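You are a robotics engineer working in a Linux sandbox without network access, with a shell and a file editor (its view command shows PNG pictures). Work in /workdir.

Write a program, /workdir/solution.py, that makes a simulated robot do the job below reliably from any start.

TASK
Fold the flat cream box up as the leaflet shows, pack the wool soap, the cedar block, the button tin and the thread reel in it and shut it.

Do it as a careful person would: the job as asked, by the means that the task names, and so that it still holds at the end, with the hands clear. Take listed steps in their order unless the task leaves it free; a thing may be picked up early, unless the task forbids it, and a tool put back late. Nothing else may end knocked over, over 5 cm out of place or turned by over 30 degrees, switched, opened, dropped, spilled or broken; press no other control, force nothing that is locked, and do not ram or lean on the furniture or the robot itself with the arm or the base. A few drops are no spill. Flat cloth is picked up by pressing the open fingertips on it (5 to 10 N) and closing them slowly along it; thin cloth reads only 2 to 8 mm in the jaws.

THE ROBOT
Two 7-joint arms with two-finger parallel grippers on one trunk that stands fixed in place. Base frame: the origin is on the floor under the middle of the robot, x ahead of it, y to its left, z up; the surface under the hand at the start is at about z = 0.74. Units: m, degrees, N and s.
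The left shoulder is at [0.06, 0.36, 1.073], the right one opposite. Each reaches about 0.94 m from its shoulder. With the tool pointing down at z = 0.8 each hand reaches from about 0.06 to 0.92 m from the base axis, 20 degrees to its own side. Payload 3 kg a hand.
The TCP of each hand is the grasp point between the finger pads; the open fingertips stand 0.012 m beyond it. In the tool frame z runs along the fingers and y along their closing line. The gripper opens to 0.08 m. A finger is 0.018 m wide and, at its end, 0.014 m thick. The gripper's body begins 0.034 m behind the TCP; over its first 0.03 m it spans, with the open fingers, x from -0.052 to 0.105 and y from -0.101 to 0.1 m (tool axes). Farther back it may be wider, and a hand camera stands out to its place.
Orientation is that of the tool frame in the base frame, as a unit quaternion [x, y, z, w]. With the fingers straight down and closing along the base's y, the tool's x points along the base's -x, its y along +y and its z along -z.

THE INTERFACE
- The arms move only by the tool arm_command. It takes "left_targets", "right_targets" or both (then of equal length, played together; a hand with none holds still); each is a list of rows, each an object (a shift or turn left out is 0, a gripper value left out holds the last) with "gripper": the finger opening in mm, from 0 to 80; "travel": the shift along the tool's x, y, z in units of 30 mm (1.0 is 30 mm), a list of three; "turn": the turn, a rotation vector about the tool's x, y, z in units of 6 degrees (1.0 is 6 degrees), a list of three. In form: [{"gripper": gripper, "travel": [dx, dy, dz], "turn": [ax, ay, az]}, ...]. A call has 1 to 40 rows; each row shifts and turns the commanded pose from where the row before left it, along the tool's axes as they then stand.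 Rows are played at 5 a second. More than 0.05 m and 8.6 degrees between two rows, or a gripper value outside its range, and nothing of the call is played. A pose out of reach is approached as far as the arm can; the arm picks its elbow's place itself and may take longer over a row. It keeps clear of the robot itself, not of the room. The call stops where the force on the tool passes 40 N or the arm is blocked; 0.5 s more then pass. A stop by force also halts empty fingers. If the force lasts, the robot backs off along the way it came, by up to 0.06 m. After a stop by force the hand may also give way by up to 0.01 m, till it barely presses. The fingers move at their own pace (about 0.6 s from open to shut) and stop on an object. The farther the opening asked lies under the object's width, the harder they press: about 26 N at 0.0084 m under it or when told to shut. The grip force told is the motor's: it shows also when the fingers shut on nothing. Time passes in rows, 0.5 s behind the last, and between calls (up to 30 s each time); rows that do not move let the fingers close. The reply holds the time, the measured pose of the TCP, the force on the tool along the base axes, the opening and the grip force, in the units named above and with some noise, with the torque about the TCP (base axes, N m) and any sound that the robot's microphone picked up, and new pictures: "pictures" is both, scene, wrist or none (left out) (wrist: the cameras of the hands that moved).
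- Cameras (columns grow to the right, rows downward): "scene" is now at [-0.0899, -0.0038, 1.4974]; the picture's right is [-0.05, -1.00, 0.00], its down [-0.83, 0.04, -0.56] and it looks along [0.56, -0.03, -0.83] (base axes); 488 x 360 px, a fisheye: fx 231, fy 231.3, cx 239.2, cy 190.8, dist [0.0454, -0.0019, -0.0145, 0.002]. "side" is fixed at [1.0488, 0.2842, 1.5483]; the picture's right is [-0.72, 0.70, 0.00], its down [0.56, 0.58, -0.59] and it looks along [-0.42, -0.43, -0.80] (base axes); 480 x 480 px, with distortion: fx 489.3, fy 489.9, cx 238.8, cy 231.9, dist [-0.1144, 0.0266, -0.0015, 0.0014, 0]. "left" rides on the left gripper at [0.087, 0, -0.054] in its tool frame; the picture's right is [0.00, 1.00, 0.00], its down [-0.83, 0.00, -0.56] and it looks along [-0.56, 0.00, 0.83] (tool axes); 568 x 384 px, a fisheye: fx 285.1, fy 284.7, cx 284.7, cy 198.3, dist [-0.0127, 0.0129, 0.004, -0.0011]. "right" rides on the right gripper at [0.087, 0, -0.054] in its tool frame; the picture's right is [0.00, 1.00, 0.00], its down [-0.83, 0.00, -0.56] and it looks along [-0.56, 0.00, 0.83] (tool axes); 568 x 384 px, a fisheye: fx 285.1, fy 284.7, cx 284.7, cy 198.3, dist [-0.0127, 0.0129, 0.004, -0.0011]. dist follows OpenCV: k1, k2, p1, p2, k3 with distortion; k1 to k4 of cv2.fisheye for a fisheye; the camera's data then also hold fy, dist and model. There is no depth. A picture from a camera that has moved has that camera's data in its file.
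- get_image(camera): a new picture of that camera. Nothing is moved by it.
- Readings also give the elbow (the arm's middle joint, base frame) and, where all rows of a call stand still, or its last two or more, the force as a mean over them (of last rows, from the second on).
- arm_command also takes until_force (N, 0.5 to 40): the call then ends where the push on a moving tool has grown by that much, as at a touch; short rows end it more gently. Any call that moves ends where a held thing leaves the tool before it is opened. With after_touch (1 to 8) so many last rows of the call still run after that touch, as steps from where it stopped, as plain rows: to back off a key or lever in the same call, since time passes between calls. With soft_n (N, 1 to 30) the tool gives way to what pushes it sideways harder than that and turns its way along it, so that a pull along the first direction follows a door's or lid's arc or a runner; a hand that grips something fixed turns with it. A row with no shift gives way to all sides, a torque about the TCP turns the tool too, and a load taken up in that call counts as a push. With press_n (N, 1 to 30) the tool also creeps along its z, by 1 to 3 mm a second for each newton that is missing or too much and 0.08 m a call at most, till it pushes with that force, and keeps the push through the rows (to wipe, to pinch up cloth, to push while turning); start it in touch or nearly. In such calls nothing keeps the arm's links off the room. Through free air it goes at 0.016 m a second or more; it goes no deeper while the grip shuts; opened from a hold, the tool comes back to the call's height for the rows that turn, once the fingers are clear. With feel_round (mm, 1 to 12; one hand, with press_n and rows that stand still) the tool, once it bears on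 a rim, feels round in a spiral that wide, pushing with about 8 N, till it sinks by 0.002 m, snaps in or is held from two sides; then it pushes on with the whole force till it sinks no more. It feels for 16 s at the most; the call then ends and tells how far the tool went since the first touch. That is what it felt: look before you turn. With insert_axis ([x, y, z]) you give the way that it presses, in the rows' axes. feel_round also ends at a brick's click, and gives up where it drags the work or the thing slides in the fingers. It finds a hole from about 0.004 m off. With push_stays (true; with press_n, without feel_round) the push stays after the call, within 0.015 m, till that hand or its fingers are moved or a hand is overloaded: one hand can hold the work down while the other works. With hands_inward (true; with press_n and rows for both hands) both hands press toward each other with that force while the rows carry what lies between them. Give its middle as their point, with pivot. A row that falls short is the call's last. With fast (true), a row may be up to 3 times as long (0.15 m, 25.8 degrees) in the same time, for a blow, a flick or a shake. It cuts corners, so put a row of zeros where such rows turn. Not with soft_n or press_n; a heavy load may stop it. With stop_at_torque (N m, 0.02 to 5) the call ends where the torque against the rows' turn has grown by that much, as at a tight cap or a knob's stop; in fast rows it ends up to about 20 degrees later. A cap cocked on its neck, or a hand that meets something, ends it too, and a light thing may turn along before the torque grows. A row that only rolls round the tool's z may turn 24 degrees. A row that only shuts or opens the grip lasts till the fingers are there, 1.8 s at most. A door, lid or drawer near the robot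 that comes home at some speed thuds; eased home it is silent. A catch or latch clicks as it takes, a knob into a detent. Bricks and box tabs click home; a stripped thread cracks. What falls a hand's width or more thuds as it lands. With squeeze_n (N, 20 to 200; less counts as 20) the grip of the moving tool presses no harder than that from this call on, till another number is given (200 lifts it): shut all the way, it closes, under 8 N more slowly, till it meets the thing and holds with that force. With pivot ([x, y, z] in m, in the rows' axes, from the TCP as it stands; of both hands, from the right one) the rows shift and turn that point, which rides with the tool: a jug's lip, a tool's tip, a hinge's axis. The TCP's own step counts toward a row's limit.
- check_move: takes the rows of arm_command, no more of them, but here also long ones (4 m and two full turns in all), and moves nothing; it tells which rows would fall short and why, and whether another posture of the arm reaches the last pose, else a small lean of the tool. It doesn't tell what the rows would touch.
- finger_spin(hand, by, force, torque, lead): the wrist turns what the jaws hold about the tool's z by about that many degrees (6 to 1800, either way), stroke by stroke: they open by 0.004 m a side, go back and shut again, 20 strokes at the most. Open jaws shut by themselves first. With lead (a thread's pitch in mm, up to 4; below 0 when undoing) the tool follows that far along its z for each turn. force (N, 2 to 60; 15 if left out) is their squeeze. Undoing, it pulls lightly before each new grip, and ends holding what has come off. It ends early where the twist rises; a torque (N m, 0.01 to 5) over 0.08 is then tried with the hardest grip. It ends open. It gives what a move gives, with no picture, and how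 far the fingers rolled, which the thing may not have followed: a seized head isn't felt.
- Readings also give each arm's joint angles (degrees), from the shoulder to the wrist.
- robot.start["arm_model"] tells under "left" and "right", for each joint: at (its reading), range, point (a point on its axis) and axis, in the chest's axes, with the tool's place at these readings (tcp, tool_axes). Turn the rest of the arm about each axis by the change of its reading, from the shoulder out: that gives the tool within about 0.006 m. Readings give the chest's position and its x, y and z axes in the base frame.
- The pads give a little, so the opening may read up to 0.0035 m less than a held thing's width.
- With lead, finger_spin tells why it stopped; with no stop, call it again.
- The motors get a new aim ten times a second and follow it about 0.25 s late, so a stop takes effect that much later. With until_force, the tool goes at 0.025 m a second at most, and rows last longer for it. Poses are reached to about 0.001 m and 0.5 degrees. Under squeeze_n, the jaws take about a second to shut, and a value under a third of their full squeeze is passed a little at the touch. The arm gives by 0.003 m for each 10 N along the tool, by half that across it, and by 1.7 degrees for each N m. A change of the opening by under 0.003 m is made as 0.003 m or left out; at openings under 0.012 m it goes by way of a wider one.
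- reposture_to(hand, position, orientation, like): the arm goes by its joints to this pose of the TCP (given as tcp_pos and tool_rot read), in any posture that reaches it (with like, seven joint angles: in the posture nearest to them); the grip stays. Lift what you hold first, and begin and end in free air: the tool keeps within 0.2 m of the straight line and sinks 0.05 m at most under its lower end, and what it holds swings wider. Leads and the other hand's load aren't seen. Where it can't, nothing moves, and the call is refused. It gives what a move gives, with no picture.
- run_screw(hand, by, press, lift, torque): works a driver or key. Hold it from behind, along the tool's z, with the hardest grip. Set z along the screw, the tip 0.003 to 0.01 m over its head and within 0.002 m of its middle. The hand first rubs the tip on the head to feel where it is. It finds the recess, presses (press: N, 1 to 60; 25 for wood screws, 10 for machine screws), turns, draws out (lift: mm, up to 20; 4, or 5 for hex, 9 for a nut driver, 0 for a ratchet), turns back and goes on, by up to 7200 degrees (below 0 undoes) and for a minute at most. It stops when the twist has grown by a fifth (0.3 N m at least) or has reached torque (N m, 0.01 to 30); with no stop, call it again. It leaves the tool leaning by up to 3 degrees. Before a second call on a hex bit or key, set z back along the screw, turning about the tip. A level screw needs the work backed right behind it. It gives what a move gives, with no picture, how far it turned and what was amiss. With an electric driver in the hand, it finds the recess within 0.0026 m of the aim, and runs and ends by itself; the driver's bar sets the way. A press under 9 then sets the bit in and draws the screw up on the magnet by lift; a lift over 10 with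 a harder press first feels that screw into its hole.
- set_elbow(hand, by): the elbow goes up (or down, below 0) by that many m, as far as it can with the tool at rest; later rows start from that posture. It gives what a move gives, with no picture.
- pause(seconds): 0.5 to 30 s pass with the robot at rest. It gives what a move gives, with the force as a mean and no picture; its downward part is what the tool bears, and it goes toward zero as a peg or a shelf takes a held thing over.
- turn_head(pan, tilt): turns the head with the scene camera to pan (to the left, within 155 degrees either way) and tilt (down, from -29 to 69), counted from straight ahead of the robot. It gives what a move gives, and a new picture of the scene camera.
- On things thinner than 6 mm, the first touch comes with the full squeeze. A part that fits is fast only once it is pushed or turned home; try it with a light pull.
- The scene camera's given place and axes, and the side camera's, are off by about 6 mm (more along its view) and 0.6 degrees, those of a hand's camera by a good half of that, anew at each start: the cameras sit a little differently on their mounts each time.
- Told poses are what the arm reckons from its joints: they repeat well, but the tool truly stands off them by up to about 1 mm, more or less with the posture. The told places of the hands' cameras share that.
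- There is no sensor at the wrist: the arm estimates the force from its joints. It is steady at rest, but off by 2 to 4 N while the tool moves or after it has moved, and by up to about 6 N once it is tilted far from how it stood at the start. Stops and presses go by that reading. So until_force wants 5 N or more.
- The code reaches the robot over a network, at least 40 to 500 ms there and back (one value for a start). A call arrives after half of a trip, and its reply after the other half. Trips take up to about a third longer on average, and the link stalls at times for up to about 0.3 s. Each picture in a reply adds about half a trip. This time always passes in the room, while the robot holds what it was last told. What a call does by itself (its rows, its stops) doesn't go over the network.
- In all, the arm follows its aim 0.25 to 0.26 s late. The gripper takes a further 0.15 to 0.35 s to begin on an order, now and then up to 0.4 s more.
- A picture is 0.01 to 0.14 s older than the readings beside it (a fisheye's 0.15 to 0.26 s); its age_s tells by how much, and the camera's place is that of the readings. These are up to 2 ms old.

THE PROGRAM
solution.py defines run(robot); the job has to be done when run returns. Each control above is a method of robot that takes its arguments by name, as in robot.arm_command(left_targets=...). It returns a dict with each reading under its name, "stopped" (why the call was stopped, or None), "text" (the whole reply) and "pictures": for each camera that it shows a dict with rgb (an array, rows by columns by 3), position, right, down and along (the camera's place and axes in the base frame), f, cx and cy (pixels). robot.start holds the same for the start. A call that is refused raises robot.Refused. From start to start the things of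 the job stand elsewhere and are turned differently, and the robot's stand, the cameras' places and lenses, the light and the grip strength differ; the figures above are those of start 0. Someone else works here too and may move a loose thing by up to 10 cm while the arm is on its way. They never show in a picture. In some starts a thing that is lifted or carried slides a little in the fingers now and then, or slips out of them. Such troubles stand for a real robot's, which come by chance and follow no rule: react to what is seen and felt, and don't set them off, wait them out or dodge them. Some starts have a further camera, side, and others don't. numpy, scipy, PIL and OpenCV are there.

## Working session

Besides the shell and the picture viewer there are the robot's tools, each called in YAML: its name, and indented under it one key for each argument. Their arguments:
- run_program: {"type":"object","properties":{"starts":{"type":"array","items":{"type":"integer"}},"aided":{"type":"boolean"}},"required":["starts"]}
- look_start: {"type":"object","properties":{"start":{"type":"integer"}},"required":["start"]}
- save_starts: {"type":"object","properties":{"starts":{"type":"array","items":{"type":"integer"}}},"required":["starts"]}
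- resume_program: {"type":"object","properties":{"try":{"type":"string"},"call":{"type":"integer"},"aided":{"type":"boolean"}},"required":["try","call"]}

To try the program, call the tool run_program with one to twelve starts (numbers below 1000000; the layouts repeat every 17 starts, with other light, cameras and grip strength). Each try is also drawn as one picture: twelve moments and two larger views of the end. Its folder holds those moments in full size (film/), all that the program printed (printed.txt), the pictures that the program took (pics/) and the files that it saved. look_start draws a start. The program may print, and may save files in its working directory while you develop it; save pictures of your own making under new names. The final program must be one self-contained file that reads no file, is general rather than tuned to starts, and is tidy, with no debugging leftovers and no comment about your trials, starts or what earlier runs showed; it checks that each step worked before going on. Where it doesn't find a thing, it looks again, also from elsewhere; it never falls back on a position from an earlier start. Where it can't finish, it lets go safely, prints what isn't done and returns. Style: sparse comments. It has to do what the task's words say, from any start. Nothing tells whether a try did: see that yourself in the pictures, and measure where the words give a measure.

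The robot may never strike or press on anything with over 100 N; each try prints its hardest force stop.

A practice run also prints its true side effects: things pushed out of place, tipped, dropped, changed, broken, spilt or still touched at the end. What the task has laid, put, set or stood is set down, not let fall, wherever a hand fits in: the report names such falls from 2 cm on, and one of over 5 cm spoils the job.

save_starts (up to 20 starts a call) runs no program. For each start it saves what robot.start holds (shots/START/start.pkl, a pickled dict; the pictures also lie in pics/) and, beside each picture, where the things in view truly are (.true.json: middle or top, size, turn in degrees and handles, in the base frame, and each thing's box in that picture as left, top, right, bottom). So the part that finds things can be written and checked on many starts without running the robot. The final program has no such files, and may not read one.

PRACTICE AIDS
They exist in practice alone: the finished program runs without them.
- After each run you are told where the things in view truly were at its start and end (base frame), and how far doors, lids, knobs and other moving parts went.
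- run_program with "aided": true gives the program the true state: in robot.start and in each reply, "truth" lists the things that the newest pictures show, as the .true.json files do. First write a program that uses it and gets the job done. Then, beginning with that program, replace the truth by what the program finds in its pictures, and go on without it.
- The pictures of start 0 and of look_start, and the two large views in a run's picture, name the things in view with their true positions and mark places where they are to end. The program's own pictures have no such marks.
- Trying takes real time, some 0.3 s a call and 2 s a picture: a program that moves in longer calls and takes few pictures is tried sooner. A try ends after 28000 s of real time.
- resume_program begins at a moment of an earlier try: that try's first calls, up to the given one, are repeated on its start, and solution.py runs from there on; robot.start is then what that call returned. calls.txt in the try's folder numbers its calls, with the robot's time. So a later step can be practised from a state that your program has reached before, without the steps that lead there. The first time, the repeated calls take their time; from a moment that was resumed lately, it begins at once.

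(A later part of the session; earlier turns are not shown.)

run_program:
  starts: [172,175,177,179,181,183,184,191,192,202,203,207]

```text
start 172: the program ran to its end; ended at 1069 s after 568 calls; force stops 0; side effects: none; picture: runs/191_start172/film.png
truly, at the start (base frame, m): flat cream box middle [0.574, 0.049, 0.741], turned -166.0 degrees; wool soap middle [0.779, -0.116, 0.749], turned -115.0 degrees; flat cream box inside top [0.574, 0.048, 0.743], turned -166.0 degrees; cedar block middle [0.876, 0.096, 0.749], turned 6.0 degrees; button tin middle [0.393, -0.112, 0.749], turned -81.0 degrees; thread reel middle [0.385, 0.127, 0.75], turned 25.0 degrees; box leaflet middle [0.567, -0.4, 0.873], turned 168.0 degrees; flat cream box right lid wing middle [0.526, -0.137, 0.741], turned to 0.0 degrees (shut 90.0, open 0.0); flat cream box lid flap middle [0.633, -0.187, 0.741], turned to 0.0 degrees (shut 90.0, open 0.0); flat cream box right back ear middle [0.497, -0.058, 0.741], turned to 0.0 degrees (shut 90.0, open 0.0); flat cream box lid middle [0.614, -0.113, 0.741], turned to -0.0 degrees (shut 90.0, open 0.0); flat cream box left front ear middle [0.651, 0.159, 0.741], turned to -0.0 degrees (shut 90.0, open 0.0); flat cream box inner wall middle [0.542, 0.177, 0.741], turned to 0.0 degrees (shut 90.0, open 0.0); flat cream box wall top middle [0.548, 0.155, 0.741], turned to -0.0 degrees (shut 90.0, open 0.0); flat cream box front wall middle [0.553, 0.133, 0.741], turned to -0.0 degrees (shut 90.0, open 0.0); flat cream box back wall middle [0.595, -0.034, 0.741], turned to -0.0 degrees (shut 90.0, open 0.0)
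truly, at the end (base frame, m): flat cream box middle [0.576, 0.112, 0.741], turned -178.0 degrees; wool soap middle [0.539, 0.12, 0.752], turned 2.0 degrees; flat cream box inside top [0.576, 0.11, 0.743], turned -178.0 degrees; cedar block middle [0.612, 0.125, 0.752], turned 2.0 degrees; button tin middle [0.608, 0.079, 0.752], turned -139.0 degrees; thread reel middle [0.544, 0.075, 0.753], turned -25.0 degrees; box leaflet middle [0.567, -0.4, 0.873], turned 168.0 degrees; flat cream box wall top middle [0.574, 0.175, 0.781], turned to 80.8 degrees (shut 90.0, open 0.0); flat cream box front wall middle [0.574, 0.178, 0.761], turned to 89.3 degrees (shut 90.0, open 0.0); flat cream box left front ear middle [0.632, 0.177, 0.761], turned to 89.5 degrees (shut 90.0, open 0.0); flat cream box inner wall middle [0.574, 0.171, 0.762], turned to 98.1 degrees (shut 90.0, open 0.0); flat cream box lid flap middle [0.574, 0.167, 0.763], turned to 85.3 degrees (shut 90.0, open 0.0); flat cream box right front ear middle [0.517, 0.173, 0.761], turned to 89.5 degrees (shut 90.0, open 0.0); flat cream box lid middle [0.576, 0.105, 0.78], turned to 94.0 degrees (shut 90.0, open 0.0); flat cream box left lid wing middle [0.651, 0.109, 0.765], turned to 97.1 degrees (shut 90.0, open 0.0); flat cream box left side middle [0.658, 0.114, 0.761], turned to 89.1 degrees (shut 90.0, open 0.0)
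truly, parts that move: flat cream box right lid wing turns from 90 (shut) to 0 (open) degrees: 0 at the start, 0 to 159 on the way, 94.1 at the end; flat cream box lid flap turns from 90 (shut) to 0 (open) degrees: 0 at the start, 0 to 108.4 on the way, 85.3 at the end; flat cream box right back ear turns from 90 (shut) to 0 (open) degrees: 0 at the start, -51.3 to 153.9 on the way, 89.3 at the end; flat cream box lid turns from 90 (shut) to 0 (open) degrees: -0 at the start, -0 to 94 on the way, 94 at the end; flat cream box left front ear turns from 90 (shut) to 0 (open) degrees: -0 at the start, -27.9 to 156 on the way, 89.5 at the end; flat cream box inner wall turns from 90 (shut) to 0 (open) degrees: 0 at the start, 0 to 99.9 on the way, 98.1 at the end; flat cream box wall top turns from 90 (shut) to 0 (open) degrees: -0 at the start, -0.2 to 98.7 on the way, 80.8 at the end; flat cream box front wall turns from 90 (shut) to 0 (open) degrees: -0 at the start, -0 to 90.8 on the way, 89.3 at the end
button tin: nothing in the fingers

start 175: the program ran to its end; ended at 1005 s after 546 calls; force stops 0; side effects: none; picture: runs/191_start175/film.png
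truly, at the start (base frame, m): flat cream box middle [0.611, 0.008, 0.741], turned 154.0 degrees; wool soap middle [0.883, 0.084, 0.749], turned 78.0 degrees; flat cream box inside top [0.61, 0.006, 0.743], turned 154.0 degrees; cedar block middle [0.776, -0.058, 0.749], turned 86.0 degrees; button tin middle [0.377, -0.031, 0.749], turned -28.0 degrees; thread reel middle [0.403, 0.071, 0.75], turned -82.0 degrees; flat cream box left lid wing middle [0.618, -0.185, 0.741], turned to 0.0 degrees (shut 90.0, open 0.0); flat cream box lid middle [0.537, -0.143, 0.741], turned to -0.0 degrees (shut 90.0, open 0.0); flat cream box lid flap middle [0.504, -0.211, 0.741], turned to 0.0 degrees (shut 90.0, open 0.0); flat cream box back wall middle [0.573, -0.07, 0.741], turned to -0.0 degrees (shut 90.0, open 0.0); flat cream box left back ear middle [0.664, -0.113, 0.741], turned to 0.0 degrees (shut 90.0, open 0.0); flat cream box right lid wing middle [0.454, -0.105, 0.741], turned to 0.0 degrees (shut 90.0, open 0.0); flat cream box right back ear middle [0.483, -0.025, 0.741], turned to 0.0 degrees (shut 90.0, open 0.0); flat cream box left side middle [0.702, -0.037, 0.741], turned to 0.0 degrees (shut 90.0, open 0.0); box leaflet middle [0.647, -0.451, 0.873], turned -179.0 degrees; flat cream box right front ear middle [0.558, 0.131, 0.741], turned to -0.0 degrees (shut 90.0, open 0.0)
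truly, at the end (base frame, m): flat cream box middle [0.58, 0.053, 0.741], turned 179.0 degrees; wool soap middle [0.543, 0.061, 0.752], turned 179.0 degrees; flat cream box inside top [0.58, 0.052, 0.743], turned 179.0 degrees; cedar block middle [0.616, 0.065, 0.752], turned -1.0 degrees; button tin middle [0.611, 0.02, 0.752], turned -28.0 degrees; thread reel middle [0.547, 0.018, 0.753], turned -81.0 degrees; box leaflet middle [0.647, -0.451, 0.873], turned -179.0 degrees; flat cream box wall top middle [0.581, 0.117, 0.781], turned to 80.0 degrees (shut 90.0, open 0.0); flat cream box front wall middle [0.581, 0.12, 0.761], turned to 89.3 degrees (shut 90.0, open 0.0); flat cream box inner wall middle [0.581, 0.113, 0.762], turned to 98.8 degrees (shut 90.0, open 0.0); flat cream box left front ear middle [0.638, 0.116, 0.761], turned to 89.5 degrees (shut 90.0, open 0.0); flat cream box lid flap middle [0.581, 0.109, 0.762], turned to 84.7 degrees (shut 90.0, open 0.0); flat cream box right front ear middle [0.523, 0.118, 0.761], turned to 89.5 degrees (shut 90.0, open 0.0); flat cream box lid middle [0.58, 0.046, 0.779], turned to 94.7 degrees (shut 90.0, open 0.0)
truly, parts that move: flat cream box left lid wing turns from 90 (shut) to 0 (open) degrees: 0 at the start, 0 to 160.6 on the way, 95.1 at the end; flat cream box lid turns from 90 (shut) to 0 (open) degrees: -0 at the start, -0 to 94.7 on the way, 94.7 at the end; flat cream box lid flap turns from 90 (shut) to 0 (open) degrees: 0 at the start, 0 to 109.7 on the way, 84.7 at the end; flat cream box back wall turns from 90 (shut) to 0 (open) degrees: -0 at the start, -0.1 to 90.7 on the way, 86.9 at the end; flat cream box left back ear turns from 90 (shut) to 0 (open) degrees: 0 at the start,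 -27.9 to 154.2 on the way, 89.4 at the end; flat cream box right lid wing turns from 90 (shut) to 0 (open) degrees: 0 at the start, 0 to 162 on the way, 95.9 at the end; flat cream box right back ear turns from 90 (shut) to 0 (open) degrees: 0 at the start, -35.1 to 156.5 on the way, 89.4 at the end; flat cream box left side turns from 90 (shut) to 0 (open) degrees: 0 at the start, 0 to 146.3 on the way, 89.3 at the end

start 177: the program ran to its end; ended at 1074 s after 600 calls; force stops 2, the hardest at 40 N; side effects: none; picture: runs/191_start177/film.png
truly, at the start (base frame, m): flat cream box middle [0.593, 0.107, 0.741], turned -180.0 degrees; wool soap middle [0.833, -0.011, 0.749], turned 116.0 degrees; flat cream box inside top [0.593, 0.105, 0.743], turned -180.0 degrees; cedar block middle [0.814, 0.106, 0.749], turned -40.0 degrees; button tin middle [0.41, 0.187, 0.749], turned -52.0 degrees; thread reel middle [0.399, -0.024, 0.75], turned 178.0 degrees; box leaflet middle [0.584, -0.37, 0.873], turned -174.0 degrees; flat cream box lid flap middle [0.595, -0.137, 0.741], turned to 0.0 degrees (shut 90.0, open 0.0); flat cream box lid middle [0.594, -0.06, 0.741], turned to -0.0 degrees (shut 90.0, open 0.0); flat cream box right lid wing middle [0.503, -0.063, 0.741], turned to 0.0 degrees (shut 90.0, open 0.0); flat cream box inner wall middle [0.592, 0.239, 0.741], turned to -0.0 degrees (shut 90.0, open 0.0); flat cream box left lid wing middle [0.685, -0.062, 0.741], turned to 0.0 degrees (shut 90.0, open 0.0); flat cream box wall top middle [0.592, 0.216, 0.741], turned to -0.0 degrees (shut 90.0, open 0.0); flat cream box front wall middle [0.592, 0.193, 0.741], turned to -0.0 degrees (shut 90.0, open 0.0); flat cream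 box right front ear middle [0.491, 0.194, 0.741], turned to 0.0 degrees (shut 90.0, open 0.0); flat cream box back wall middle [0.593, 0.021, 0.741], turned to -0.0 degrees (shut 90.0, open 0.0)
truly, at the end (base frame, m): flat cream box middle [0.598, 0.113, 0.741], turned 177.0 degrees; wool soap middle [0.562, 0.123, 0.752], turned 177.0 degrees; flat cream box inside top [0.598, 0.111, 0.743], turned 177.0 degrees; cedar block middle [0.635, 0.12, 0.752], turned -3.0 degrees; button tin middle [0.627, 0.077, 0.752], turned -50.0 degrees; thread reel middle [0.564, 0.08, 0.753], turned 175.0 degrees; box leaflet middle [0.584, -0.37, 0.873], turned -174.0 degrees; flat cream box wall top middle [0.602, 0.176, 0.781], turned to 80.9 degrees (shut 90.0, open 0.0); flat cream box front wall middle [0.602, 0.18, 0.761], turned to 89.3 degrees (shut 90.0, open 0.0); flat cream box inner wall middle [0.602, 0.172, 0.762], turned to 97.9 degrees (shut 90.0, open 0.0); flat cream box lid flap middle [0.601, 0.168, 0.763], turned to 85.1 degrees (shut 90.0, open 0.0); flat cream box right front ear middle [0.545, 0.179, 0.76], turned to 89.5 degrees (shut 90.0, open 0.0); flat cream box left front ear middle [0.659, 0.173, 0.761], turned to 89.5 degrees (shut 90.0, open 0.0); flat cream box lid middle [0.598, 0.106, 0.779], turned to 94.3 degrees (shut 90.0, open 0.0); flat cream box right lid wing middle [0.522, 0.112, 0.765], turned to 93.9 degrees (shut 90.0, open 0.0); flat cream box right side middle [0.517, 0.117, 0.761], turned to 91.4 degrees (shut 90.0, open 0.0)
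truly, parts that move: flat cream box lid flap turns from 90 (shut) to 0 (open) degrees: 0 at the start, 0 to 111.5 on the way, 85.1 at the end; flat cream box lid turns from 90 (shut) to 0 (open) degrees: -0 at the start, -0.1 to 94.3 on the way, 94.3 at the end; flat cream box right lid wing turns from 90 (shut) to 0 (open) degrees: 0 at the start, 0 to 158.3 on the way, 93.9 at the end; flat cream box inner wall turns from 90 (shut) to 0 (open) degrees: -0 at the start, -0 to 101.1 on the way, 97.9 at the end; flat cream box left lid wing turns from 90 (shut) to 0 (open) degrees: 0 at the start, 0 to 161.9 on the way, 95.8 at the end; flat cream box wall top turns from 90 (shut) to 0 (open) degrees: -0 at the start, -0 to 98.8 on the way, 80.9 at the end; flat cream box front wall turns from 90 (shut) to 0 (open) degrees: -0 at the start, -0 to 90.8 on the way, 89.3 at the end; flat cream box right front ear turns from 90 (shut) to 0 (open) degrees: 0 at the start, -57.4 to 159.3 on the way, 89.5 at the end
folding the right side: stopped in row 10 (left hand): the force on the tool passed its limit at 40 N (the readings are from after the stop); the commanded pose is now the measured one
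folding the right side: stopped in row 8 (left hand): the force on the tool passed its limit at 40 N (the readings are from after the stop); the commanded pose is now the measured one

start 179: the program ran to its end; ended at 1021 s after 520 calls; force stops 1, the hardest at 40 N; side effects: none; picture: runs/191_start179/film.png
truly, at the start (base frame, m): flat cream box middle [0.631, -0.127, 0.741], turned 159.0 degrees; wool soap middle [0.77, -0.28, 0.749], turned 99.0 degrees; flat cream box inside top [0.631, -0.128, 0.743], turned 159.0 degrees; cedar block middle [0.855, -0.138, 0.749], turned 16.0 degrees; button tin middle [0.407, -0.063, 0.749], turned 78.0 degrees; thread reel middle [0.393, -0.203, 0.75], turned 90.0 degrees; flat cream box right front ear middle [0.568, -0.009, 0.741], turned to -0.0 degrees (shut 90.0, open 0.0); flat cream box right side middle [0.537, -0.091, 0.741], turned to 0.0 degrees (shut 90.0, open 0.0); flat cream box wall top middle [0.67, -0.025, 0.741], turned to -0.0 degrees (shut 90.0, open 0.0); flat cream box front wall middle [0.662, -0.046, 0.741], turned to -0.0 degrees (shut 90.0, open 0.0); flat cream box inner wall middle [0.678, -0.004, 0.741], turned to 0.0 degrees (shut 90.0, open 0.0); flat cream box right back ear middle [0.507, -0.171, 0.741], turned to 0.0 degrees (shut 90.0, open 0.0); flat cream box right lid wing middle [0.486, -0.253, 0.741], turned to 0.0 degrees (shut 90.0, open 0.0); flat cream box lid flap middle [0.545, -0.355, 0.741], turned to 0.0 degrees (shut 90.0, open 0.0); box leaflet middle [0.619, -0.488, 0.873], turned -172.0 degrees; flat cream box lid middle [0.572, -0.283, 0.741], turned to -0.0 degrees (shut 90.0, open 0.0)
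truly, at the end (base frame, m): flat cream box middle [0.583, 0.013, 0.741], turned 177.0 degrees; wool soap middle [0.547, 0.022, 0.752], turned 178.0 degrees; flat cream box inside top [0.583, 0.011, 0.743], turned 177.0 degrees; cedar block middle [0.621, 0.023, 0.752], turned -3.0 degrees; button tin middle [0.611, -0.022, 0.752], turned 76.0 degrees; thread reel middle [0.55, -0.023, 0.753], turned 27.0 degrees; box leaflet middle [0.619, -0.488, 0.873], turned -172.0 degrees; flat cream box wall top middle [0.586, 0.076, 0.781], turned to 80.8 degrees (shut 90.0, open 0.0); flat cream box front wall middle [0.586, 0.079, 0.761], turned to 89.3 degrees (shut 90.0, open 0.0); flat cream box inner wall middle [0.585, 0.072, 0.762], turned to 98.0 degrees (shut 90.0, open 0.0); flat cream box left front ear middle [0.643, 0.073, 0.761], turned to 89.5 degrees (shut 90.0, open 0.0); flat cream box lid flap middle [0.585, 0.068, 0.763], turned to 85.0 degrees (shut 90.0, open 0.0); flat cream box right front ear middle [0.528, 0.079, 0.761], turned to 89.5 degrees (shut 90.0, open 0.0)
truly, parts that move: flat cream box right front ear turns from 90 (shut) to 0 (open) degrees: -0 at the start, -48.9 to 161.4 on the way, 89.5 at the end; flat cream box right side turns from 90 (shut) to 0 (open) degrees: 0 at the start, 0 to 151.5 on the way, 90 at the end; flat cream box wall top turns from 90 (shut) to 0 (open) degrees: -0 at the start, -0.5 to 98.7 on the way, 80.8 at the end; flat cream box front wall turns from 90 (shut) to 0 (open) degrees: -0 at the start, -0 to 90.9 on the way, 89.3 at the end; flat cream box inner wall turns from 90 (shut) to 0 (open) degrees: 0 at the start, -0.5 to 109.2 on the way, 98 at the end; flat cream box right back ear turns from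 90 (shut) to 0 (open) degrees: 0 at the start, -48.8 to 154 on the way, 89.3 at the end; flat cream box right lid wing turns from 90 (shut) to 0 (open) degrees: 0 at the start, 0 to 158.2 on the way, 93.9 at the end; flat cream box lid flap turns from 90 (shut) to 0 (open) degrees: 0 at the start, 0 to 108.9 on the way, 85 at the end
sliding the blank: stopped in row 29 (left hand): the force on the tool passed its limit at 40 N (the readings are from after the stop); the commanded pose is now the measured one

start 181: the program ran to its end; ended at 1127 s after 586 calls; force stops 1, the hardest at 40 N; side effects: none; picture: runs/191_start181/film.png
truly, at the start (base frame, m): flat cream box middle [0.568, -0.014, 0.741], turned -156.0 degrees; wool soap middle [0.827, -0.049, 0.749], turned -120.0 degrees; flat cream box inside top [0.569, -0.016, 0.743], turned -156.0 degrees; cedar block middle [0.77, 0.067, 0.749], turned -134.0 degrees; button tin middle [0.406, -0.09, 0.749], turned -109.0 degrees; thread reel middle [0.355, -0.213, 0.75], turned -114.0 degrees; box leaflet middle [0.56, -0.425, 0.873], turned 179.0 degrees; flat cream box inner wall middle [0.515, 0.106, 0.741], turned to 0.0 degrees (shut 90.0, open 0.0); flat cream box wall top middle [0.524, 0.086, 0.741], turned to -0.0 degrees (shut 90.0, open 0.0); flat cream box front wall middle [0.534, 0.065, 0.741], turned to -0.0 degrees (shut 90.0, open 0.0); flat cream box left front ear middle [0.626, 0.106, 0.741], turned to -0.0 degrees (shut 90.0, open 0.0); flat cream box right lid wing middle [0.552, -0.207, 0.741], turned to 0.0 degrees (shut 90.0, open 0.0); flat cream box right front ear middle [0.441, 0.025, 0.741], turned to -0.0 degrees (shut 90.0, open 0.0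); flat cream box lid flap middle [0.666, -0.238, 0.741], turned to 0.0 degrees (shut 90.0, open 0.0); flat cream box right back ear middle [0.51, -0.133, 0.741], turned to 0.0 degrees (shut 90.0, open 0.0); flat cream box left side middle [0.661, 0.026, 0.741], turned to 0.0 degrees (shut 90.0, open 0.0)
truly, at the end (base frame, m): flat cream box middle [0.578, 0.066, 0.741], turned -176.0 degrees; wool soap middle [0.542, 0.07, 0.752], turned -176.0 degrees; flat cream box inside top [0.578, 0.064, 0.743], turned -176.0 degrees; cedar block middle [0.614, 0.08, 0.752], turned -176.0 degrees; button tin middle [0.612, 0.033, 0.752], turned -105.0 degrees; thread reel middle [0.55, 0.027, 0.753], turned -113.0 degrees; box leaflet middle [0.56, -0.425, 0.873], turned 179.0 degrees; flat cream box wall top middle [0.573, 0.129, 0.781], turned to 81.0 degrees (shut 90.0, open 0.0); flat cream box left front ear middle [0.631, 0.133, 0.761], turned to 89.5 degrees (shut 90.0, open 0.0); flat cream box front wall middle [0.573, 0.132, 0.761], turned to 89.3 degrees (shut 90.0, open 0.0); flat cream box inner wall middle [0.574, 0.125, 0.762], turned to 97.8 degrees (shut 90.0, open 0.0); flat cream box lid flap middle [0.574, 0.121, 0.763], turned to 85.1 degrees (shut 90.0, open 0.0); flat cream box right front ear middle [0.516, 0.125, 0.761], turned to 89.5 degrees (shut 90.0, open 0.0); flat cream box lid middle [0.579, 0.059, 0.779], turned to 94.2 degrees (shut 90.0, open 0.0); flat cream box left lid wing middle [0.653, 0.067, 0.765], turned to 97.1 degrees (shut 90.0, open 0.0); flat cream box left side middle [0.66, 0.072, 0.761], turned to 89.2 degrees (shut 90.0, open 0.0)
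truly, parts that move: flat cream box inner wall turns from 90 (shut) to 0 (open) degrees: 0 at the start, 0 to 100.1 on the way, 97.8 at the end; flat cream box wall top turns from 90 (shut) to 0 (open) degrees: -0 at the start, -0 to 98.7 on the way, 81 at the end; flat cream box front wall turns from 90 (shut) to 0 (open) degrees: -0 at the start, -0 to 90.8 on the way, 89.3 at the end; flat cream box left front ear turns from 90 (shut) to 0 (open) degrees: -0 at the start, -32.6 to 158.3 on the way, 89.5 at the end; flat cream box right lid wing turns from 90 (shut) to 0 (open) degrees: 0 at the start, 0 to 163.7 on the way, 97.1 at the end; flat cream box right front ear turns from 90 (shut) to 0 (open) degrees: -0 at the start, -53.9 to 158.9 on the way, 89.5 at the end; flat cream box lid flap turns from 90 (shut) to 0 (open) degrees: 0 at the start, 0 to 106.7 on the way, 85.1 at the end; flat cream box right back ear turns from 90 (shut) to 0 (open) degrees: 0 at the start, -53.9 to 153.9 on the way, 89.3 at the end
folding the right wing: stopped in row 8 (right hand): the force on the tool passed its limit at 40 N (the readings are from after the stop); the commanded pose is now the measured one

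start 183: the program ran to its end; ended at 1027 s after 574 calls; force stops 0; side effects: none; picture: runs/191_start183/film.png
truly, at the start (base frame, m): flat cream box middle [0.659, 0.004, 0.741], turned -172.0 degrees; wool soap middle [0.873, -0.105, 0.749], turned 100.0 degrees; flat cream box inside top [0.66, 0.002, 0.743], turned -172.0 degrees; cedar block middle [0.862, 0.055, 0.749], turned -151.0 degrees; button tin middle [0.529, 0.156, 0.749], turned -141.0 degrees; thread reel middle [0.451, 0.157, 0.75], turned -153.0 degrees; flat cream box lid middle [0.682, -0.162, 0.741], turned to -0.0 degrees (shut 90.0, open 0.0); flat cream box right lid wing middle [0.591, -0.177, 0.741], turned to 0.0 degrees (shut 90.0, open 0.0); flat cream box lid flap middle [0.692, -0.238, 0.741], turned to 0.0 degrees (shut 90.0, open 0.0); flat cream box back wall middle [0.671, -0.082, 0.741], turned to -0.0 degrees (shut 90.0, open 0.0); flat cream box left lid wing middle [0.773, -0.152, 0.741], turned to 0.0 degrees (shut 90.0, open 0.0); flat cream box right back ear middle [0.571, -0.094, 0.741], turned to 0.0 degrees (shut 90.0, open 0.0); flat cream box left back ear middle [0.771, -0.068, 0.741], turned to 0.0 degrees (shut 90.0, open 0.0); flat cream box inner wall middle [0.642, 0.134, 0.741], turned to 0.0 degrees (shut 90.0, open 0.0); flat cream box right side middle [0.559, -0.01, 0.741], turned to 0.0 degrees (shut 90.0, open 0.0); flat cream box wall top middle [0.645, 0.112, 0.741], turned to -0.0 degrees (shut 90.0, open 0.0)
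truly, at the end (base frame, m): flat cream box middle [0.622, 0.053, 0.741], turned -179.0 degrees; wool soap middle [0.586, 0.062, 0.752], turned -179.0 degrees; flat cream box inside top [0.622, 0.051, 0.743], turned -179.0 degrees; cedar block middle [0.659, 0.066, 0.752], turned -179.0 degrees; button tin middle [0.654, 0.019, 0.752], turned -50.0 degrees; thread reel middle [0.591, 0.016, 0.753], turned -151.0 degrees; box leaflet middle [0.63, -0.469, 0.873], turned -176.0 degrees; flat cream box wall top middle [0.621, 0.116, 0.781], turned to 80.9 degrees (shut 90.0, open 0.0); flat cream box front wall middle [0.621, 0.12, 0.761], turned to 89.3 degrees (shut 90.0, open 0.0); flat cream box inner wall middle [0.621, 0.113, 0.762], turned to 97.9 degrees (shut 90.0, open 0.0); flat cream box right front ear middle [0.563, 0.115, 0.761], turned to 89.5 degrees (shut 90.0, open 0.0); flat cream box lid flap middle [0.621, 0.108, 0.763], turned to 85.0 degrees (shut 90.0, open 0.0); flat cream box left front ear middle [0.678, 0.118, 0.761], turned to 89.5 degrees (shut 90.0, open 0.0); flat cream box lid middle [0.623, 0.046, 0.779], turned to 94.4 degrees (shut 90.0, open 0.0)
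truly, parts that move: flat cream box lid turns from 90 (shut) to 0 (open) degrees: -0 at the start, -0.1 to 94.4 on the way, 94.4 at the end; flat cream box right lid wing turns from 90 (shut) to 0 (open) degrees: 0 at the start, 0 to 157.6 on the way, 93 at the end; flat cream box lid flap turns from 90 (shut) to 0 (open) degrees: 0 at the start, 0 to 110.4 on the way, 85 at the end; flat cream box back wall turns from 90 (shut) to 0 (open) degrees: -0 at the start, -0.1 to 90.7 on the way, 86.8 at the end; flat cream box left lid wing turns from 90 (shut) to 0 (open) degrees: 0 at the start, 0 to 159.4 on the way, 93.9 at the end; flat cream box right back ear turns from 90 (shut) to 0 (open) degrees: 0 at the start, -45.7 to 156.6 on the way, 89.2 at the end; flat cream box left back ear turns from 90 (shut) to 0 (open) degrees: 0 at the start, -27.5 to 155.5 on the way, 89.3 at the end; flat cream box inner wall turns from 90 (shut) to 0 (open) degrees: 0 at the start, 0 to 100.8 on the way, 97.9 at the end

start 184: the program ran to its end; ended at 1007 s after 522 calls; force stops 0; side effects: none; picture: runs/191_start184/film.png
truly, at the start (base frame, m): flat cream box middle [0.585, -0.102, 0.741], turned 166.0 degrees; wool soap middle [0.8, -0.014, 0.749], turned -3.0 degrees; flat cream box inside top [0.584, -0.104, 0.743], turned 166.0 degrees; cedar block middle [0.749, -0.266, 0.749], turned -28.0 degrees; button tin middle [0.431, -0.004, 0.749], turned 24.0 degrees; thread reel middle [0.396, -0.222, 0.75], turned -8.0 degrees; flat cream box right front ear middle [0.507, 0.006, 0.741], turned to -0.0 degrees (shut 90.0, open 0.0); flat cream box inner wall middle [0.616, 0.026, 0.741], turned to 0.0 degrees (shut 90.0, open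 0.0); flat cream box wall top middle [0.611, 0.004, 0.741], turned to -0.0 degrees (shut 90.0, open 0.0); flat cream box right side middle [0.487, -0.078, 0.741], turned to 0.0 degrees (shut 90.0, open 0.0); flat cream box front wall middle [0.605, -0.018, 0.741], turned to -0.0 degrees (shut 90.0, open 0.0); flat cream box right lid wing middle [0.456, -0.246, 0.741], turned to 0.0 degrees (shut 90.0, open 0.0); flat cream box lid flap middle [0.527, -0.339, 0.741], turned to 0.0 degrees (shut 90.0, open 0.0); flat cream box lid middle [0.545, -0.265, 0.741], turned to -0.0 degrees (shut 90.0, open 0.0); flat cream box right back ear middle [0.467, -0.162, 0.741], turned to 0.0 degrees (shut 90.0, open 0.0); box leaflet middle [0.59, -0.488, 0.873], turned 173.0 degrees
truly, at the end (base frame, m): flat cream box middle [0.58, 0.013, 0.741], turned 179.0 degrees; wool soap middle [0.544, 0.023, 0.752], turned -1.0 degrees; flat cream box inside top [0.58, 0.011, 0.743], turned 179.0 degrees; cedar block middle [0.615, 0.024, 0.752], turned -1.0 degrees; button tin middle [0.61, -0.022, 0.752], turned 22.0 degrees; thread reel middle [0.547, -0.022, 0.753], turned -9.0 degrees; box leaflet middle [0.59, -0.488, 0.873], turned 173.0 degrees; flat cream box wall top middle [0.581, 0.076, 0.781], turned to 80.3 degrees (shut 90.0, open 0.0); flat cream box front wall middle [0.581, 0.079, 0.761], turned to 89.3 degrees (shut 90.0, open 0.0); flat cream box inner wall middle [0.581, 0.072, 0.762], turned to 98.5 degrees (shut 90.0, open 0.0); flat cream box left front ear middle [0.638, 0.075, 0.761], turned to 89.5 degrees (shut 90.0, open 0.0); flat cream box lid flap middle [0.581, 0.068, 0.762], turned to 84.6 degrees (shut 90.0, open 0.0); flat cream box right front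 ear middle [0.524, 0.077, 0.761], turned to 89.5 degrees (shut 90.0, open 0.0); flat cream box back wall middle [0.578, -0.055, 0.761], turned to 86.9 degrees (shut 90.0, open 0.0)
truly, parts that move: flat cream box right front ear turns from 90 (shut) to 0 (open) degrees: -0 at the start, -44.9 to 155.6 on the way, 89.5 at the end; flat cream box inner wall turns from 90 (shut) to 0 (open) degrees: 0 at the start, 0 to 109.8 on the way, 98.5 at the end; flat cream box wall top turns from 90 (shut) to 0 (open) degrees: -0 at the start, -0.4 to 98.6 on the way, 80.3 at the end; flat cream box right side turns from 90 (shut) to 0 (open) degrees: 0 at the start, 0 to 150.5 on the way, 89.6 at the end; flat cream box front wall turns from 90 (shut) to 0 (open) degrees: -0 at the start, -0 to 90.8 on the way, 89.3 at the end; flat cream box right lid wing turns from 90 (shut) to 0 (open) degrees: 0 at the start, 0 to 158.9 on the way, 94.2 at the end; flat cream box lid flap turns from 90 (shut) to 0 (open) degrees: 0 at the start, 0 to 111 on the way, 84.6 at the end; flat cream box lid turns from 90 (shut) to 0 (open) degrees: -0 at the start, -0.1 to 94.8 on the way, 94.8 at the end

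start 191: the program ran to its end; ended at 1123 s after 580 calls; force stops 0; side effects: none; picture: runs/191_start191/film.png
truly, at the start (base frame, m): flat cream box middle [0.627, 0.084, 0.741], turned -8.0 degrees; wool soap middle [0.792, -0.119, 0.749], turned 122.0 degrees; flat cream box inside top [0.628, 0.086, 0.743], turned -8.0 degrees; cedar block middle [0.829, 0.187, 0.749], turned -78.0 degrees; button tin middle [0.454, 0.202, 0.749], turned -39.0 degrees; thread reel middle [0.449, 0.06, 0.75], turned -165.0 degrees; flat cream box lid flap middle [0.663, 0.325, 0.741], turned to -0.0 degrees (shut 90.0, open 0.0); flat cream box left lid wing middle [0.562, 0.265, 0.741], turned to 0.0 degrees (shut 90.0, open 0.0); flat cream box lid middle [0.652, 0.249, 0.741], turned to -0.0 degrees (shut 90.0, open 0.0); flat cream box inner wall middle [0.608, -0.046, 0.741], turned to 0.0 degrees (shut 90.0, open 0.0); flat cream box left back ear middle [0.54, 0.183, 0.741], turned to 0.0 degrees (shut 90.0, open 0.0); box leaflet middle [0.708, -0.378, 0.873], turned 167.0 degrees; flat cream box back wall middle [0.64, 0.169, 0.741], turned to -0.0 degrees (shut 90.0, open 0.0); flat cream box right lid wing middle [0.743, 0.239, 0.741], turned to 0.0 degrees (shut 90.0, open 0.0); flat cream box wall top middle [0.611, -0.024, 0.741], turned to 0.0 degrees (shut 90.0, open 0.0); flat cream box front wall middle [0.615, -0.001, 0.741], turned to -0.0 degrees (shut 90.0, open 0.0)
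truly, at the end (base frame, m): flat cream box middle [0.618, 0.024, 0.741], turned 0.0 degrees; wool soap middle [0.654, 0.015, 0.752], turned 180.0 degrees; flat cream box inside top [0.618, 0.026, 0.743], turned 0.0 degrees; cedar block middle [0.581, 0.013, 0.752], turned -179.0 degrees; button tin middle [0.587, 0.058, 0.752], turned -39.0 degrees; thread reel middle [0.649, 0.06, 0.753], turned -104.0 degrees; box leaflet middle [0.708, -0.378, 0.873], turned 167.0 degrees; flat cream box back wall middle [0.618, 0.092, 0.761], turned to 86.9 degrees (shut 90.0, open 0.0); flat cream box left back ear middle [0.559, 0.087, 0.761], turned to 89.4 degrees (shut 90.0, open 0.0); flat cream box right back ear middle [0.678, 0.087, 0.761], turned to 89.3 degrees (shut 90.0, open 0.0); flat cream box wall top middle [0.618, -0.04, 0.781], turned to 80.7 degrees (shut 90.0, open 0.0)
truly, parts that move: flat cream box lid flap turns from 90 (shut) to 0 (open) degrees: -0 at the start, -0.3 to 108.8 on the way, 84.7 at the end; flat cream box left lid wing turns from 90 (shut) to 0 (open) degrees: 0 at the start, 0 to 159.5 on the way, 94.5 at the end; flat cream box lid turns from 90 (shut) to 0 (open) degrees: -0 at the start, -0 to 94.7 on the way, 94.7 at the end; flat cream box inner wall turns from 90 (shut) to 0 (open) degrees: 0 at the start, 0 to 107.2 on the way, 98.1 at the end; flat cream box left back ear turns from 90 (shut) to 0 (open) degrees: 0 at the start, -38.1 to 154.5 on the way, 89.4 at the end; flat cream box back wall turns from 90 (shut) to 0 (open) degrees: -0 at the start, -0.1 to 90.7 on the way, 86.9 at the end; flat cream box right lid wing turns from 90 (shut) to 0 (open) degrees: 0 at the start, 0 to 165.4 on the way, 97.8 at the end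; flat cream box wall top turns from 90 (shut) to 0 (open) degrees: 0 at the start, 0 to 98.5 on the way, 80.7 at the end

start 192: the program ran to its end; ended at 923 s after 533 calls; force stops 0; side effects: none; picture: runs/191_start192/film.png
truly, at the start (base frame, m): flat cream box middle [0.611, 0.008, 0.741], turned 154.0 degrees; wool soap middle [0.883, 0.084, 0.749], turned 78.0 degrees; flat cream box inside top [0.61, 0.006, 0.743], turned 154.0 degrees; cedar block middle [0.776, -0.058, 0.749], turned 86.0 degrees; button tin middle [0.377, -0.031, 0.749], turned -28.0 degrees; thread reel middle [0.403, 0.071, 0.75], turned -82.0 degrees; box leaflet middle [0.647, -0.451, 0.873], turned -179.0 degrees; flat cream box left lid wing middle [0.618, -0.185, 0.741], turned to 0.0 degrees (shut 90.0, open 0.0); flat cream box lid flap middle [0.504, -0.211, 0.741], turned to 0.0 degrees (shut 90.0, open 0.0); flat cream box lid middle [0.537, -0.143, 0.741], turned to -0.0 degrees (shut 90.0, open 0.0); flat cream box left back ear middle [0.664, -0.113, 0.741], turned to 0.0 degrees (shut 90.0, open 0.0); flat cream box right front ear middle [0.558, 0.131, 0.741], turned to -0.0 degrees (shut 90.0, open 0.0); flat cream box inner wall middle [0.668, 0.126, 0.741], turned to 0.0 degrees (shut 90.0, open 0.0); flat cream box back wall middle [0.573, -0.07, 0.741], turned to -0.0 degrees (shut 90.0, open 0.0); flat cream box wall top middle [0.659, 0.106, 0.741], turned to -0.0 degrees (shut 90.0, open 0.0); flat cream box front wall middle [0.649, 0.085, 0.741], turned to -0.0 degrees (shut 90.0, open 0.0)
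truly, at the end (base frame, m): flat cream box middle [0.58, 0.054, 0.741], turned 179.0 degrees; wool soap middle [0.543, 0.062, 0.752], turned 179.0 degrees; flat cream box inside top [0.58, 0.052, 0.743], turned 179.0 degrees; cedar block middle [0.614, 0.064, 0.752], turned 179.0 degrees; button tin middle [0.61, 0.019, 0.752], turned -29.0 degrees; thread reel middle [0.547, 0.019, 0.753], turned -53.0 degrees; box leaflet middle [0.647, -0.451, 0.873], turned -179.0 degrees; flat cream box wall top middle [0.581, 0.117, 0.781], turned to 80.1 degrees (shut 90.0, open 0.0); flat cream box front wall middle [0.582, 0.12, 0.761], turned to 89.3 degrees (shut 90.0, open 0.0); flat cream box inner wall middle [0.581, 0.113, 0.762], turned to 98.7 degrees (shut 90.0, open 0.0); flat cream box left front ear middle [0.639, 0.116, 0.761], turned to 89.5 degrees (shut 90.0, open 0.0); flat cream box lid flap middle [0.581, 0.109, 0.762], turned to 84.6 degrees (shut 90.0, open 0.0); flat cream box right front ear middle [0.524, 0.118, 0.761], turned to 89.5 degrees (shut 90.0, open 0.0); flat cream box lid middle [0.58, 0.047, 0.779], turned to 94.8 degrees (shut 90.0, open 0.0)
truly, parts that move: flat cream box left lid wing turns from 90 (shut) to 0 (open) degrees: 0 at the start, 0 to 163.1 on the way, 96.5 at the end; flat cream box lid flap turns from 90 (shut) to 0 (open) degrees: 0 at the start, 0 to 110.9 on the way, 84.6 at the end; flat cream box lid turns from 90 (shut) to 0 (open) degrees: -0 at the start, -0 to 94.8 on the way, 94.8 at the end; flat cream box left back ear turns from 90 (shut) to 0 (open) degrees: 0 at the start, -27.9 to 155.3 on the way, 89.2 at the end; flat cream box right front ear turns from 90 (shut) to 0 (open) degrees: -0 at the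 start, -46.3 to 160.4 on the way, 89.5 at the end; flat cream box inner wall turns from 90 (shut) to 0 (open) degrees: 0 at the start, 0 to 108.7 on the way, 98.7 at the end; flat cream box back wall turns from 90 (shut) to 0 (open) degrees: -0 at the start, -0.1 to 90.7 on the way, 86.9 at the end; flat cream box wall top turns from 90 (shut) to 0 (open) degrees: -0 at the start, -0 to 98.5 on the way, 80.1 at the end

start 202: the program ran to its end; ended at 1066 s after 602 calls; force stops 0; side effects: none; picture: runs/191_start202/film.png
truly, at the start (base frame, m): flat cream box middle [0.684, 0.075, 0.741], turned 160.0 degrees; wool soap middle [0.853, -0.043, 0.749], turned 25.0 degrees; flat cream box inside top [0.683, 0.074, 0.743], turned 160.0 degrees; cedar block middle [0.878, 0.155, 0.749], turned -126.0 degrees; button tin middle [0.482, 0.121, 0.749], turned -70.0 degrees; thread reel middle [0.478, -0.025, 0.75], turned 47.0 degrees; box leaflet middle [0.641, -0.35, 0.873], turned 168.0 degrees; flat cream box right front ear middle [0.619, 0.192, 0.741], turned to -0.0 degrees (shut 90.0, open 0.0); flat cream box lid flap middle [0.601, -0.154, 0.741], turned to 0.0 degrees (shut 90.0, open 0.0); flat cream box inner wall middle [0.729, 0.199, 0.741], turned to 0.0 degrees (shut 90.0, open 0.0); flat cream box wall top middle [0.721, 0.178, 0.741], turned to -0.0 degrees (shut 90.0, open 0.0); flat cream box right side middle [0.589, 0.11, 0.741], turned to 0.0 degrees (shut 90.0, open 0.0); flat cream box front wall middle [0.713, 0.156, 0.741], turned to -0.0 degrees (shut 90.0, open 0.0); flat cream box lid middle [0.627, -0.082, 0.741], turned to -0.0 degrees (shut 90.0, open 0.0); flat cream box left lid wing middle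 [0.712, -0.115, 0.741], turned to 0.0 degrees (shut 90.0, open 0.0); flat cream box right lid wing middle [0.54, -0.053, 0.741], turned to 0.0 degrees (shut 90.0, open 0.0)
truly, at the end (base frame, m): flat cream box middle [0.584, 0.164, 0.741], turned 179.0 degrees; wool soap middle [0.547, 0.172, 0.752], turned -1.0 degrees; flat cream box inside top [0.584, 0.162, 0.743], turned 179.0 degrees; cedar block middle [0.621, 0.173, 0.752], turned 179.0 degrees; button tin middle [0.615, 0.13, 0.752], turned -146.0 degrees; thread reel middle [0.551, 0.128, 0.753], turned 16.0 degrees; box leaflet middle [0.641, -0.35, 0.873], turned 168.0 degrees; flat cream box wall top middle [0.586, 0.227, 0.781], turned to 81.6 degrees (shut 90.0, open 0.0); flat cream box front wall middle [0.586, 0.231, 0.761], turned to 89.3 degrees (shut 90.0, open 0.0); flat cream box lid flap middle [0.586, 0.219, 0.764], turned to 85.5 degrees (shut 90.0, open 0.0); flat cream box inner wall middle [0.586, 0.224, 0.762], turned to 97.2 degrees (shut 90.0, open 0.0); flat cream box left front ear middle [0.643, 0.226, 0.761], turned to 89.5 degrees (shut 90.0, open 0.0); flat cream box right front ear middle [0.529, 0.228, 0.761], turned to 89.5 degrees (shut 90.0, open 0.0); flat cream box lid middle [0.584, 0.157, 0.78], turned to 93.8 degrees (shut 90.0, open 0.0); flat cream box left lid wing middle [0.66, 0.157, 0.766], turned to 94.8 degrees (shut 90.0, open 0.0); flat cream box left side middle [0.666, 0.162, 0.761], turned to 89.1 degrees (shut 90.0, open 0.0)
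truly, parts that move: flat cream box right front ear turns from 90 (shut) to 0 (open) degrees: -0 at the start, -51.6 to 159.6 on the way, 89.5 at the end; flat cream box lid flap turns from 90 (shut) to 0 (open) degrees: 0 at the start, 0 to 112.6 on the way, 85.5 at the end; flat cream box inner wall turns from 90 (shut) to 0 (open) degrees: 0 at the start, -0.3 to 109 on the way, 97.2 at the end; flat cream box wall top turns from 90 (shut) to 0 (open) degrees: -0 at the start, -0.6 to 98.7 on the way, 81.6 at the end; flat cream box right side turns from 90 (shut) to 0 (open) degrees: 0 at the start, 0 to 152.3 on the way, 90.4 at the end; flat cream box front wall turns from 90 (shut) to 0 (open) degrees: -0 at the start, -0 to 90.8 on the way, 89.3 at the end; flat cream box lid turns from 90 (shut) to 0 (open) degrees: -0 at the start, -0 to 93.8 on the way, 93.8 at the end; flat cream box left lid wing turns from 90 (shut) to 0 (open) degrees: 0 at the start, 0 to 160.3 on the way, 94.8 at the end
button tin: nothing in the fingers

start 203: the program ran to its end; ended at 938 s after 535 calls; force stops 1, the hardest at 40 N; side effects: none; picture: runs/191_start203/film.png
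truly, at the start (base frame, m): flat cream box middle [0.567, 0.008, 0.741], turned -179.0 degrees; wool soap middle [0.74, 0.134, 0.749], turned 75.0 degrees; flat cream box inside top [0.567, 0.006, 0.743], turned -179.0 degrees; cedar block middle [0.742, -0.042, 0.749], turned -28.0 degrees; button tin middle [0.409, 0.18, 0.749], turned 114.0 degrees; thread reel middle [0.373, -0.077, 0.75], turned -69.0 degrees; flat cream box right lid wing middle [0.48, -0.164, 0.741], turned to 0.0 degrees (shut 90.0, open 0.0); box leaflet middle [0.586, -0.394, 0.873], turned 169.0 degrees; flat cream box lid flap middle [0.573, -0.236, 0.741], turned to 0.0 degrees (shut 90.0, open 0.0); flat cream box lid middle [0.571, -0.159, 0.741], turned to -0.0 degrees (shut 90.0, open 0.0); flat cream box inner wall middle [0.564, 0.139, 0.741], turned to 0.0 degrees (shut 90.0, open 0.0); flat cream box wall top middle [0.565, 0.117, 0.741], turned to -0.0 degrees (shut 90.0, open 0.0); flat cream box right back ear middle [0.468, -0.08, 0.741], turned to 0.0 degrees (shut 90.0, open 0.0); flat cream box back wall middle [0.569, -0.079, 0.741], turned to -0.0 degrees (shut 90.0, open 0.0); flat cream box front wall middle [0.565, 0.094, 0.741], turned to -0.0 degrees (shut 90.0, open 0.0); flat cream box right front ear middle [0.464, 0.093, 0.741], turned to -0.0 degrees (shut 90.0, open 0.0)
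truly, at the end (base frame, m): flat cream box middle [0.578, 0.112, 0.741], turned -179.0 degrees; wool soap middle [0.542, 0.119, 0.752], turned 1.0 degrees; flat cream box inside top [0.578, 0.11, 0.743], turned -179.0 degrees; cedar block middle [0.612, 0.123, 0.752], turned -179.0 degrees; button tin middle [0.609, 0.079, 0.752], turned 115.0 degrees; thread reel middle [0.546, 0.077, 0.753], turned -69.0 degrees; box leaflet middle [0.586, -0.394, 0.873], turned 169.0 degrees; flat cream box wall top middle [0.577, 0.176, 0.781], turned to 80.8 degrees (shut 90.0, open 0.0); flat cream box front wall middle [0.577, 0.179, 0.761], turned to 89.3 degrees (shut 90.0, open 0.0); flat cream box inner wall middle [0.578, 0.172, 0.762], turned to 98.0 degrees (shut 90.0, open 0.0); flat cream box left front ear middle [0.635, 0.176, 0.761], turned to 89.5 degrees (shut 90.0, open 0.0); flat cream box lid flap middle [0.578, 0.167, 0.763], turned to 85.1 degrees (shut 90.0, open 0.0); flat cream box right front ear middle [0.52, 0.175, 0.761], turned to 89.5 degrees (shut 90.0, open 0.0); flat cream box lid middle [0.578, 0.105, 0.779], turned to 94.2 degrees (shut 90.0, open 0.0); flat cream box left lid wing middle [0.654, 0.108, 0.765], turned to 94.9 degrees (shut 90.0, open 0.0); flat cream box left side middle [0.66, 0.113, 0.761], turned to 89.2 degrees (shut 90.0, open 0.0)
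truly, parts that move: flat cream box right lid wing turns from 90 (shut) to 0 (open) degrees: 0 at the start, 0 to 158.5 on the way, 93.8 at the end; flat cream box lid flap turns from 90 (shut) to 0 (open) degrees: 0 at the start, 0 to 111.5 on the way, 85.1 at the end; flat cream box lid turns from 90 (shut) to 0 (open) degrees: -0 at the start, -0 to 94.2 on the way, 94.2 at the end; flat cream box inner wall turns from 90 (shut) to 0 (open) degrees: 0 at the start, 0 to 108.4 on the way, 98 at the end; flat cream box wall top turns from 90 (shut) to 0 (open) degrees: -0 at the start, -0 to 98.7 on the way, 80.8 at the end; flat cream box right back ear turns from 90 (shut) to 0 (open) degrees: 0 at the start, -53.8 to 154.4 on the way, 89.3 at the end; flat cream box back wall turns from 90 (shut) to 0 (open) degrees: -0 at the start, -0.1 to 90.7 on the way, 86.8 at the end; flat cream box front wall turns from 90 (shut) to 0 (open) degrees: -0 at the start, -0 to 90.7 on the way, 89.3 at the end

start 207: the program ran to its end; ended at 883 s after 541 calls; force stops 1, the hardest at 40 N; side effects: none; picture: runs/191_start207/film.png
truly, at the start (base frame, m): flat cream box middle [0.524, -0.079, 0.741], turned 169.0 degrees; wool soap middle [0.826, -0.003, 0.749], turned -10.0 degrees; flat cream box inside top [0.524, -0.081, 0.743], turned 169.0 degrees; cedar block middle [0.705, -0.22, 0.749], turned 149.0 degrees; button tin middle [0.36, -0.013, 0.749], turned -80.0 degrees; thread reel middle [0.336, -0.148, 0.75], turned 123.0 degrees; flat cream box lid flap middle [0.476, -0.318, 0.741], turned to 0.0 degrees (shut 90.0, open 0.0); flat cream box right lid wing middle [0.401, -0.228, 0.741], turned to 0.0 degrees (shut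 90.0, open 0.0); flat cream box lid middle [0.491, -0.243, 0.741], turned to -0.0 degrees (shut 90.0, open 0.0); flat cream box right front ear middle [0.442, 0.026, 0.741], turned to -0.0 degrees (shut 90.0, open 0.0); flat cream box back wall middle [0.507, -0.164, 0.741], turned to -0.0 degrees (shut 90.0, open 0.0); flat cream box left lid wing middle [0.58, -0.264, 0.741], turned to 0.0 degrees (shut 90.0, open 0.0); flat cream box inner wall middle [0.55, 0.05, 0.741], turned to 0.0 degrees (shut 90.0, open 0.0); flat cream box right back ear middle [0.408, -0.143, 0.741], turned to 0.0 degrees (shut 90.0, open 0.0); flat cream box wall top middle [0.545, 0.028, 0.741], turned to -0.0 degrees (shut 90.0, open 0.0); flat cream box front wall middle [0.541, 0.005, 0.741], turned to -0.0 degrees (shut 90.0, open 0.0)
truly, at the end (base frame, m): flat cream box middle [0.583, 0.012, 0.741], turned 178.0 degrees; wool soap middle [0.547, 0.022, 0.752], turned -2.0 degrees; flat cream box inside top [0.583, 0.011, 0.743], turned 178.0 degrees; cedar block middle [0.619, 0.022, 0.752], turned 178.0 degrees; button tin middle [0.612, -0.022, 0.752], turned -82.0 degrees; thread reel middle [0.549, -0.021, 0.753], turned 119.0 degrees; box leaflet middle [0.577, -0.581, 0.873], turned 179.0 degrees; flat cream box wall top middle [0.585, 0.076, 0.781], turned to 80.4 degrees (shut 90.0, open 0.0); flat cream box front wall middle [0.586, 0.079, 0.761], turned to 89.3 degrees (shut 90.0, open 0.0); flat cream box inner wall middle [0.585, 0.072, 0.762], turned to 98.4 degrees (shut 90.0, open 0.0); flat cream box lid flap middle [0.585, 0.068, 0.764], turned to 85.7 degrees (shut 90.0, open 0.0); flat cream box left front ear middle [0.643, 0.074, 0.761], turned to 89.5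 degrees (shut 90.0, open 0.0); flat cream box right front ear middle [0.528, 0.078, 0.761], turned to 89.5 degrees (shut 90.0, open 0.0); flat cream box back wall middle [0.581, -0.055, 0.761], turned to 86.8 degrees (shut 90.0, open 0.0)
truly, parts that move: flat cream box lid flap turns from 90 (shut) to 0 (open) degrees: 0 at the start, 0 to 110.6 on the way, 85.7 at the end; flat cream box right lid wing turns from 90 (shut) to 0 (open) degrees: 0 at the start, 0 to 157.8 on the way, 93.4 at the end; flat cream box lid turns from 90 (shut) to 0 (open) degrees: -0 at the start, -0 to 93.6 on the way, 93.6 at the end; flat cream box right front ear turns from 90 (shut) to 0 (open) degrees: -0 at the start, -54.2 to 160.6 on the way, 89.5 at the end; flat cream box back wall turns from 90 (shut) to 0 (open) degrees: -0 at the start, -0.1 to 90.7 on the way, 86.8 at the end; flat cream box left lid wing turns from 90 (shut) to 0 (open) degrees: 0 at the start, 0 to 162.7 on the way, 96.1 at the end; flat cream box inner wall turns from 90 (shut) to 0 (open) degrees: 0 at the start, 0 to 106.1 on the way, 98.4 at the end; flat cream box right back ear turns from 90 (shut) to 0 (open) degrees: 0 at the start, -54.1 to 153.9 on the way, 89.3 at the end
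folding the right side: stopped in row 10 (left hand): the force on the tool passed its limit at 40 N (the readings are from after the stop); the commanded pose is now the measured one
```

```bash
cd /workdir; for s in 207 177 175; do echo == $s; new/segs 191_start$s 45 135; done
```

```text
== 207
 2.3 1.7 1.0 1.5 1.2 1.6 1.8 1.3 [53]
 0.9 1.1 1.4 1.4 1.5 1.2 R [62]
 1.9 0.9 3.4 6.5 0.8 1.7 1.2 R [72]
 1.8 1.2 3.2 1.5 0.8 1.8 1.2 [81]
 2.3 R [85]
 1.8 1.0 0.9 2.6 2.2 1.4 1.1 2.6 1.2 1.1 0.8 2.2 1.0 2.5 1.1 0.8 1.8 1.4 1.0 1.0 [107]
 2.4 1.0 0.9 2.6 2.2 1.3 1.0 1.1 2.6 2.2 4.8 P 2.0 0.8 1.7 1.5 1.0 0.9 [127]
 2.2 1.1 1.0 2.5 2.2 1.4 1.3 2.6
== 177
 2.5 1.9 1.1 1.3 1.7 1.6 1.9 1.3 [53]
 1.1 2.1 1.5 1.6 2.2 1.5 [60]
 2.4 2.5 1.9 1.1 1.1 1.4 1.3 1.9 1.3 [70]
 1.1 1.3 2.5 2.2 R [77]
 2.1 1.1 3.4 2.3 0.9 1.9 1.5 [86]
 2.0 1.2 3.3 1.5 1.0 1.9 1.4 [95]
 2.2 [98]
 2.0 1.3 1.1 2.8 2.3 1.7 1.3 2.7 1.3 1.4 0.9 2.4 1.2 2.8 0.9 0.9 1.9 R 1.4 1.3 1.1 R [122]
 2.5 1.1 1.2 2.7 2.3 1.9 1.1 1.1 2.8 2.2 1.8 0.9 1.9
== 175
 1.3 1.1 1.2 1.3 1.8 1.9 1.3 [52]
 1.1 1.3 2.3 1.5 2.1 [59]
 2.1 1.2 3.4 6.1 1.0 2.0 1.3 R [69]
 4.2 1.4 3.4 2.5 1.0 1.9 1.3 [78]
 2.1 1.2 3.3 1.7 1.1 1.9 1.4 [87]
 2.3 [90]
 1.8 1.1 1.2 2.8 2.4 2.0 1.3 2.8 1.3 1.4 0.9 2.3 1.6 2.7 5.1 P 2.2 0.9 2.0 1.6 1.9 1.9 [114]
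 2.9 R [118]
 1.8 1.5 R turn_head [125]
 5.1 1.5 R [130]
 1.5 1.2 1.2 2.7 2.4
```

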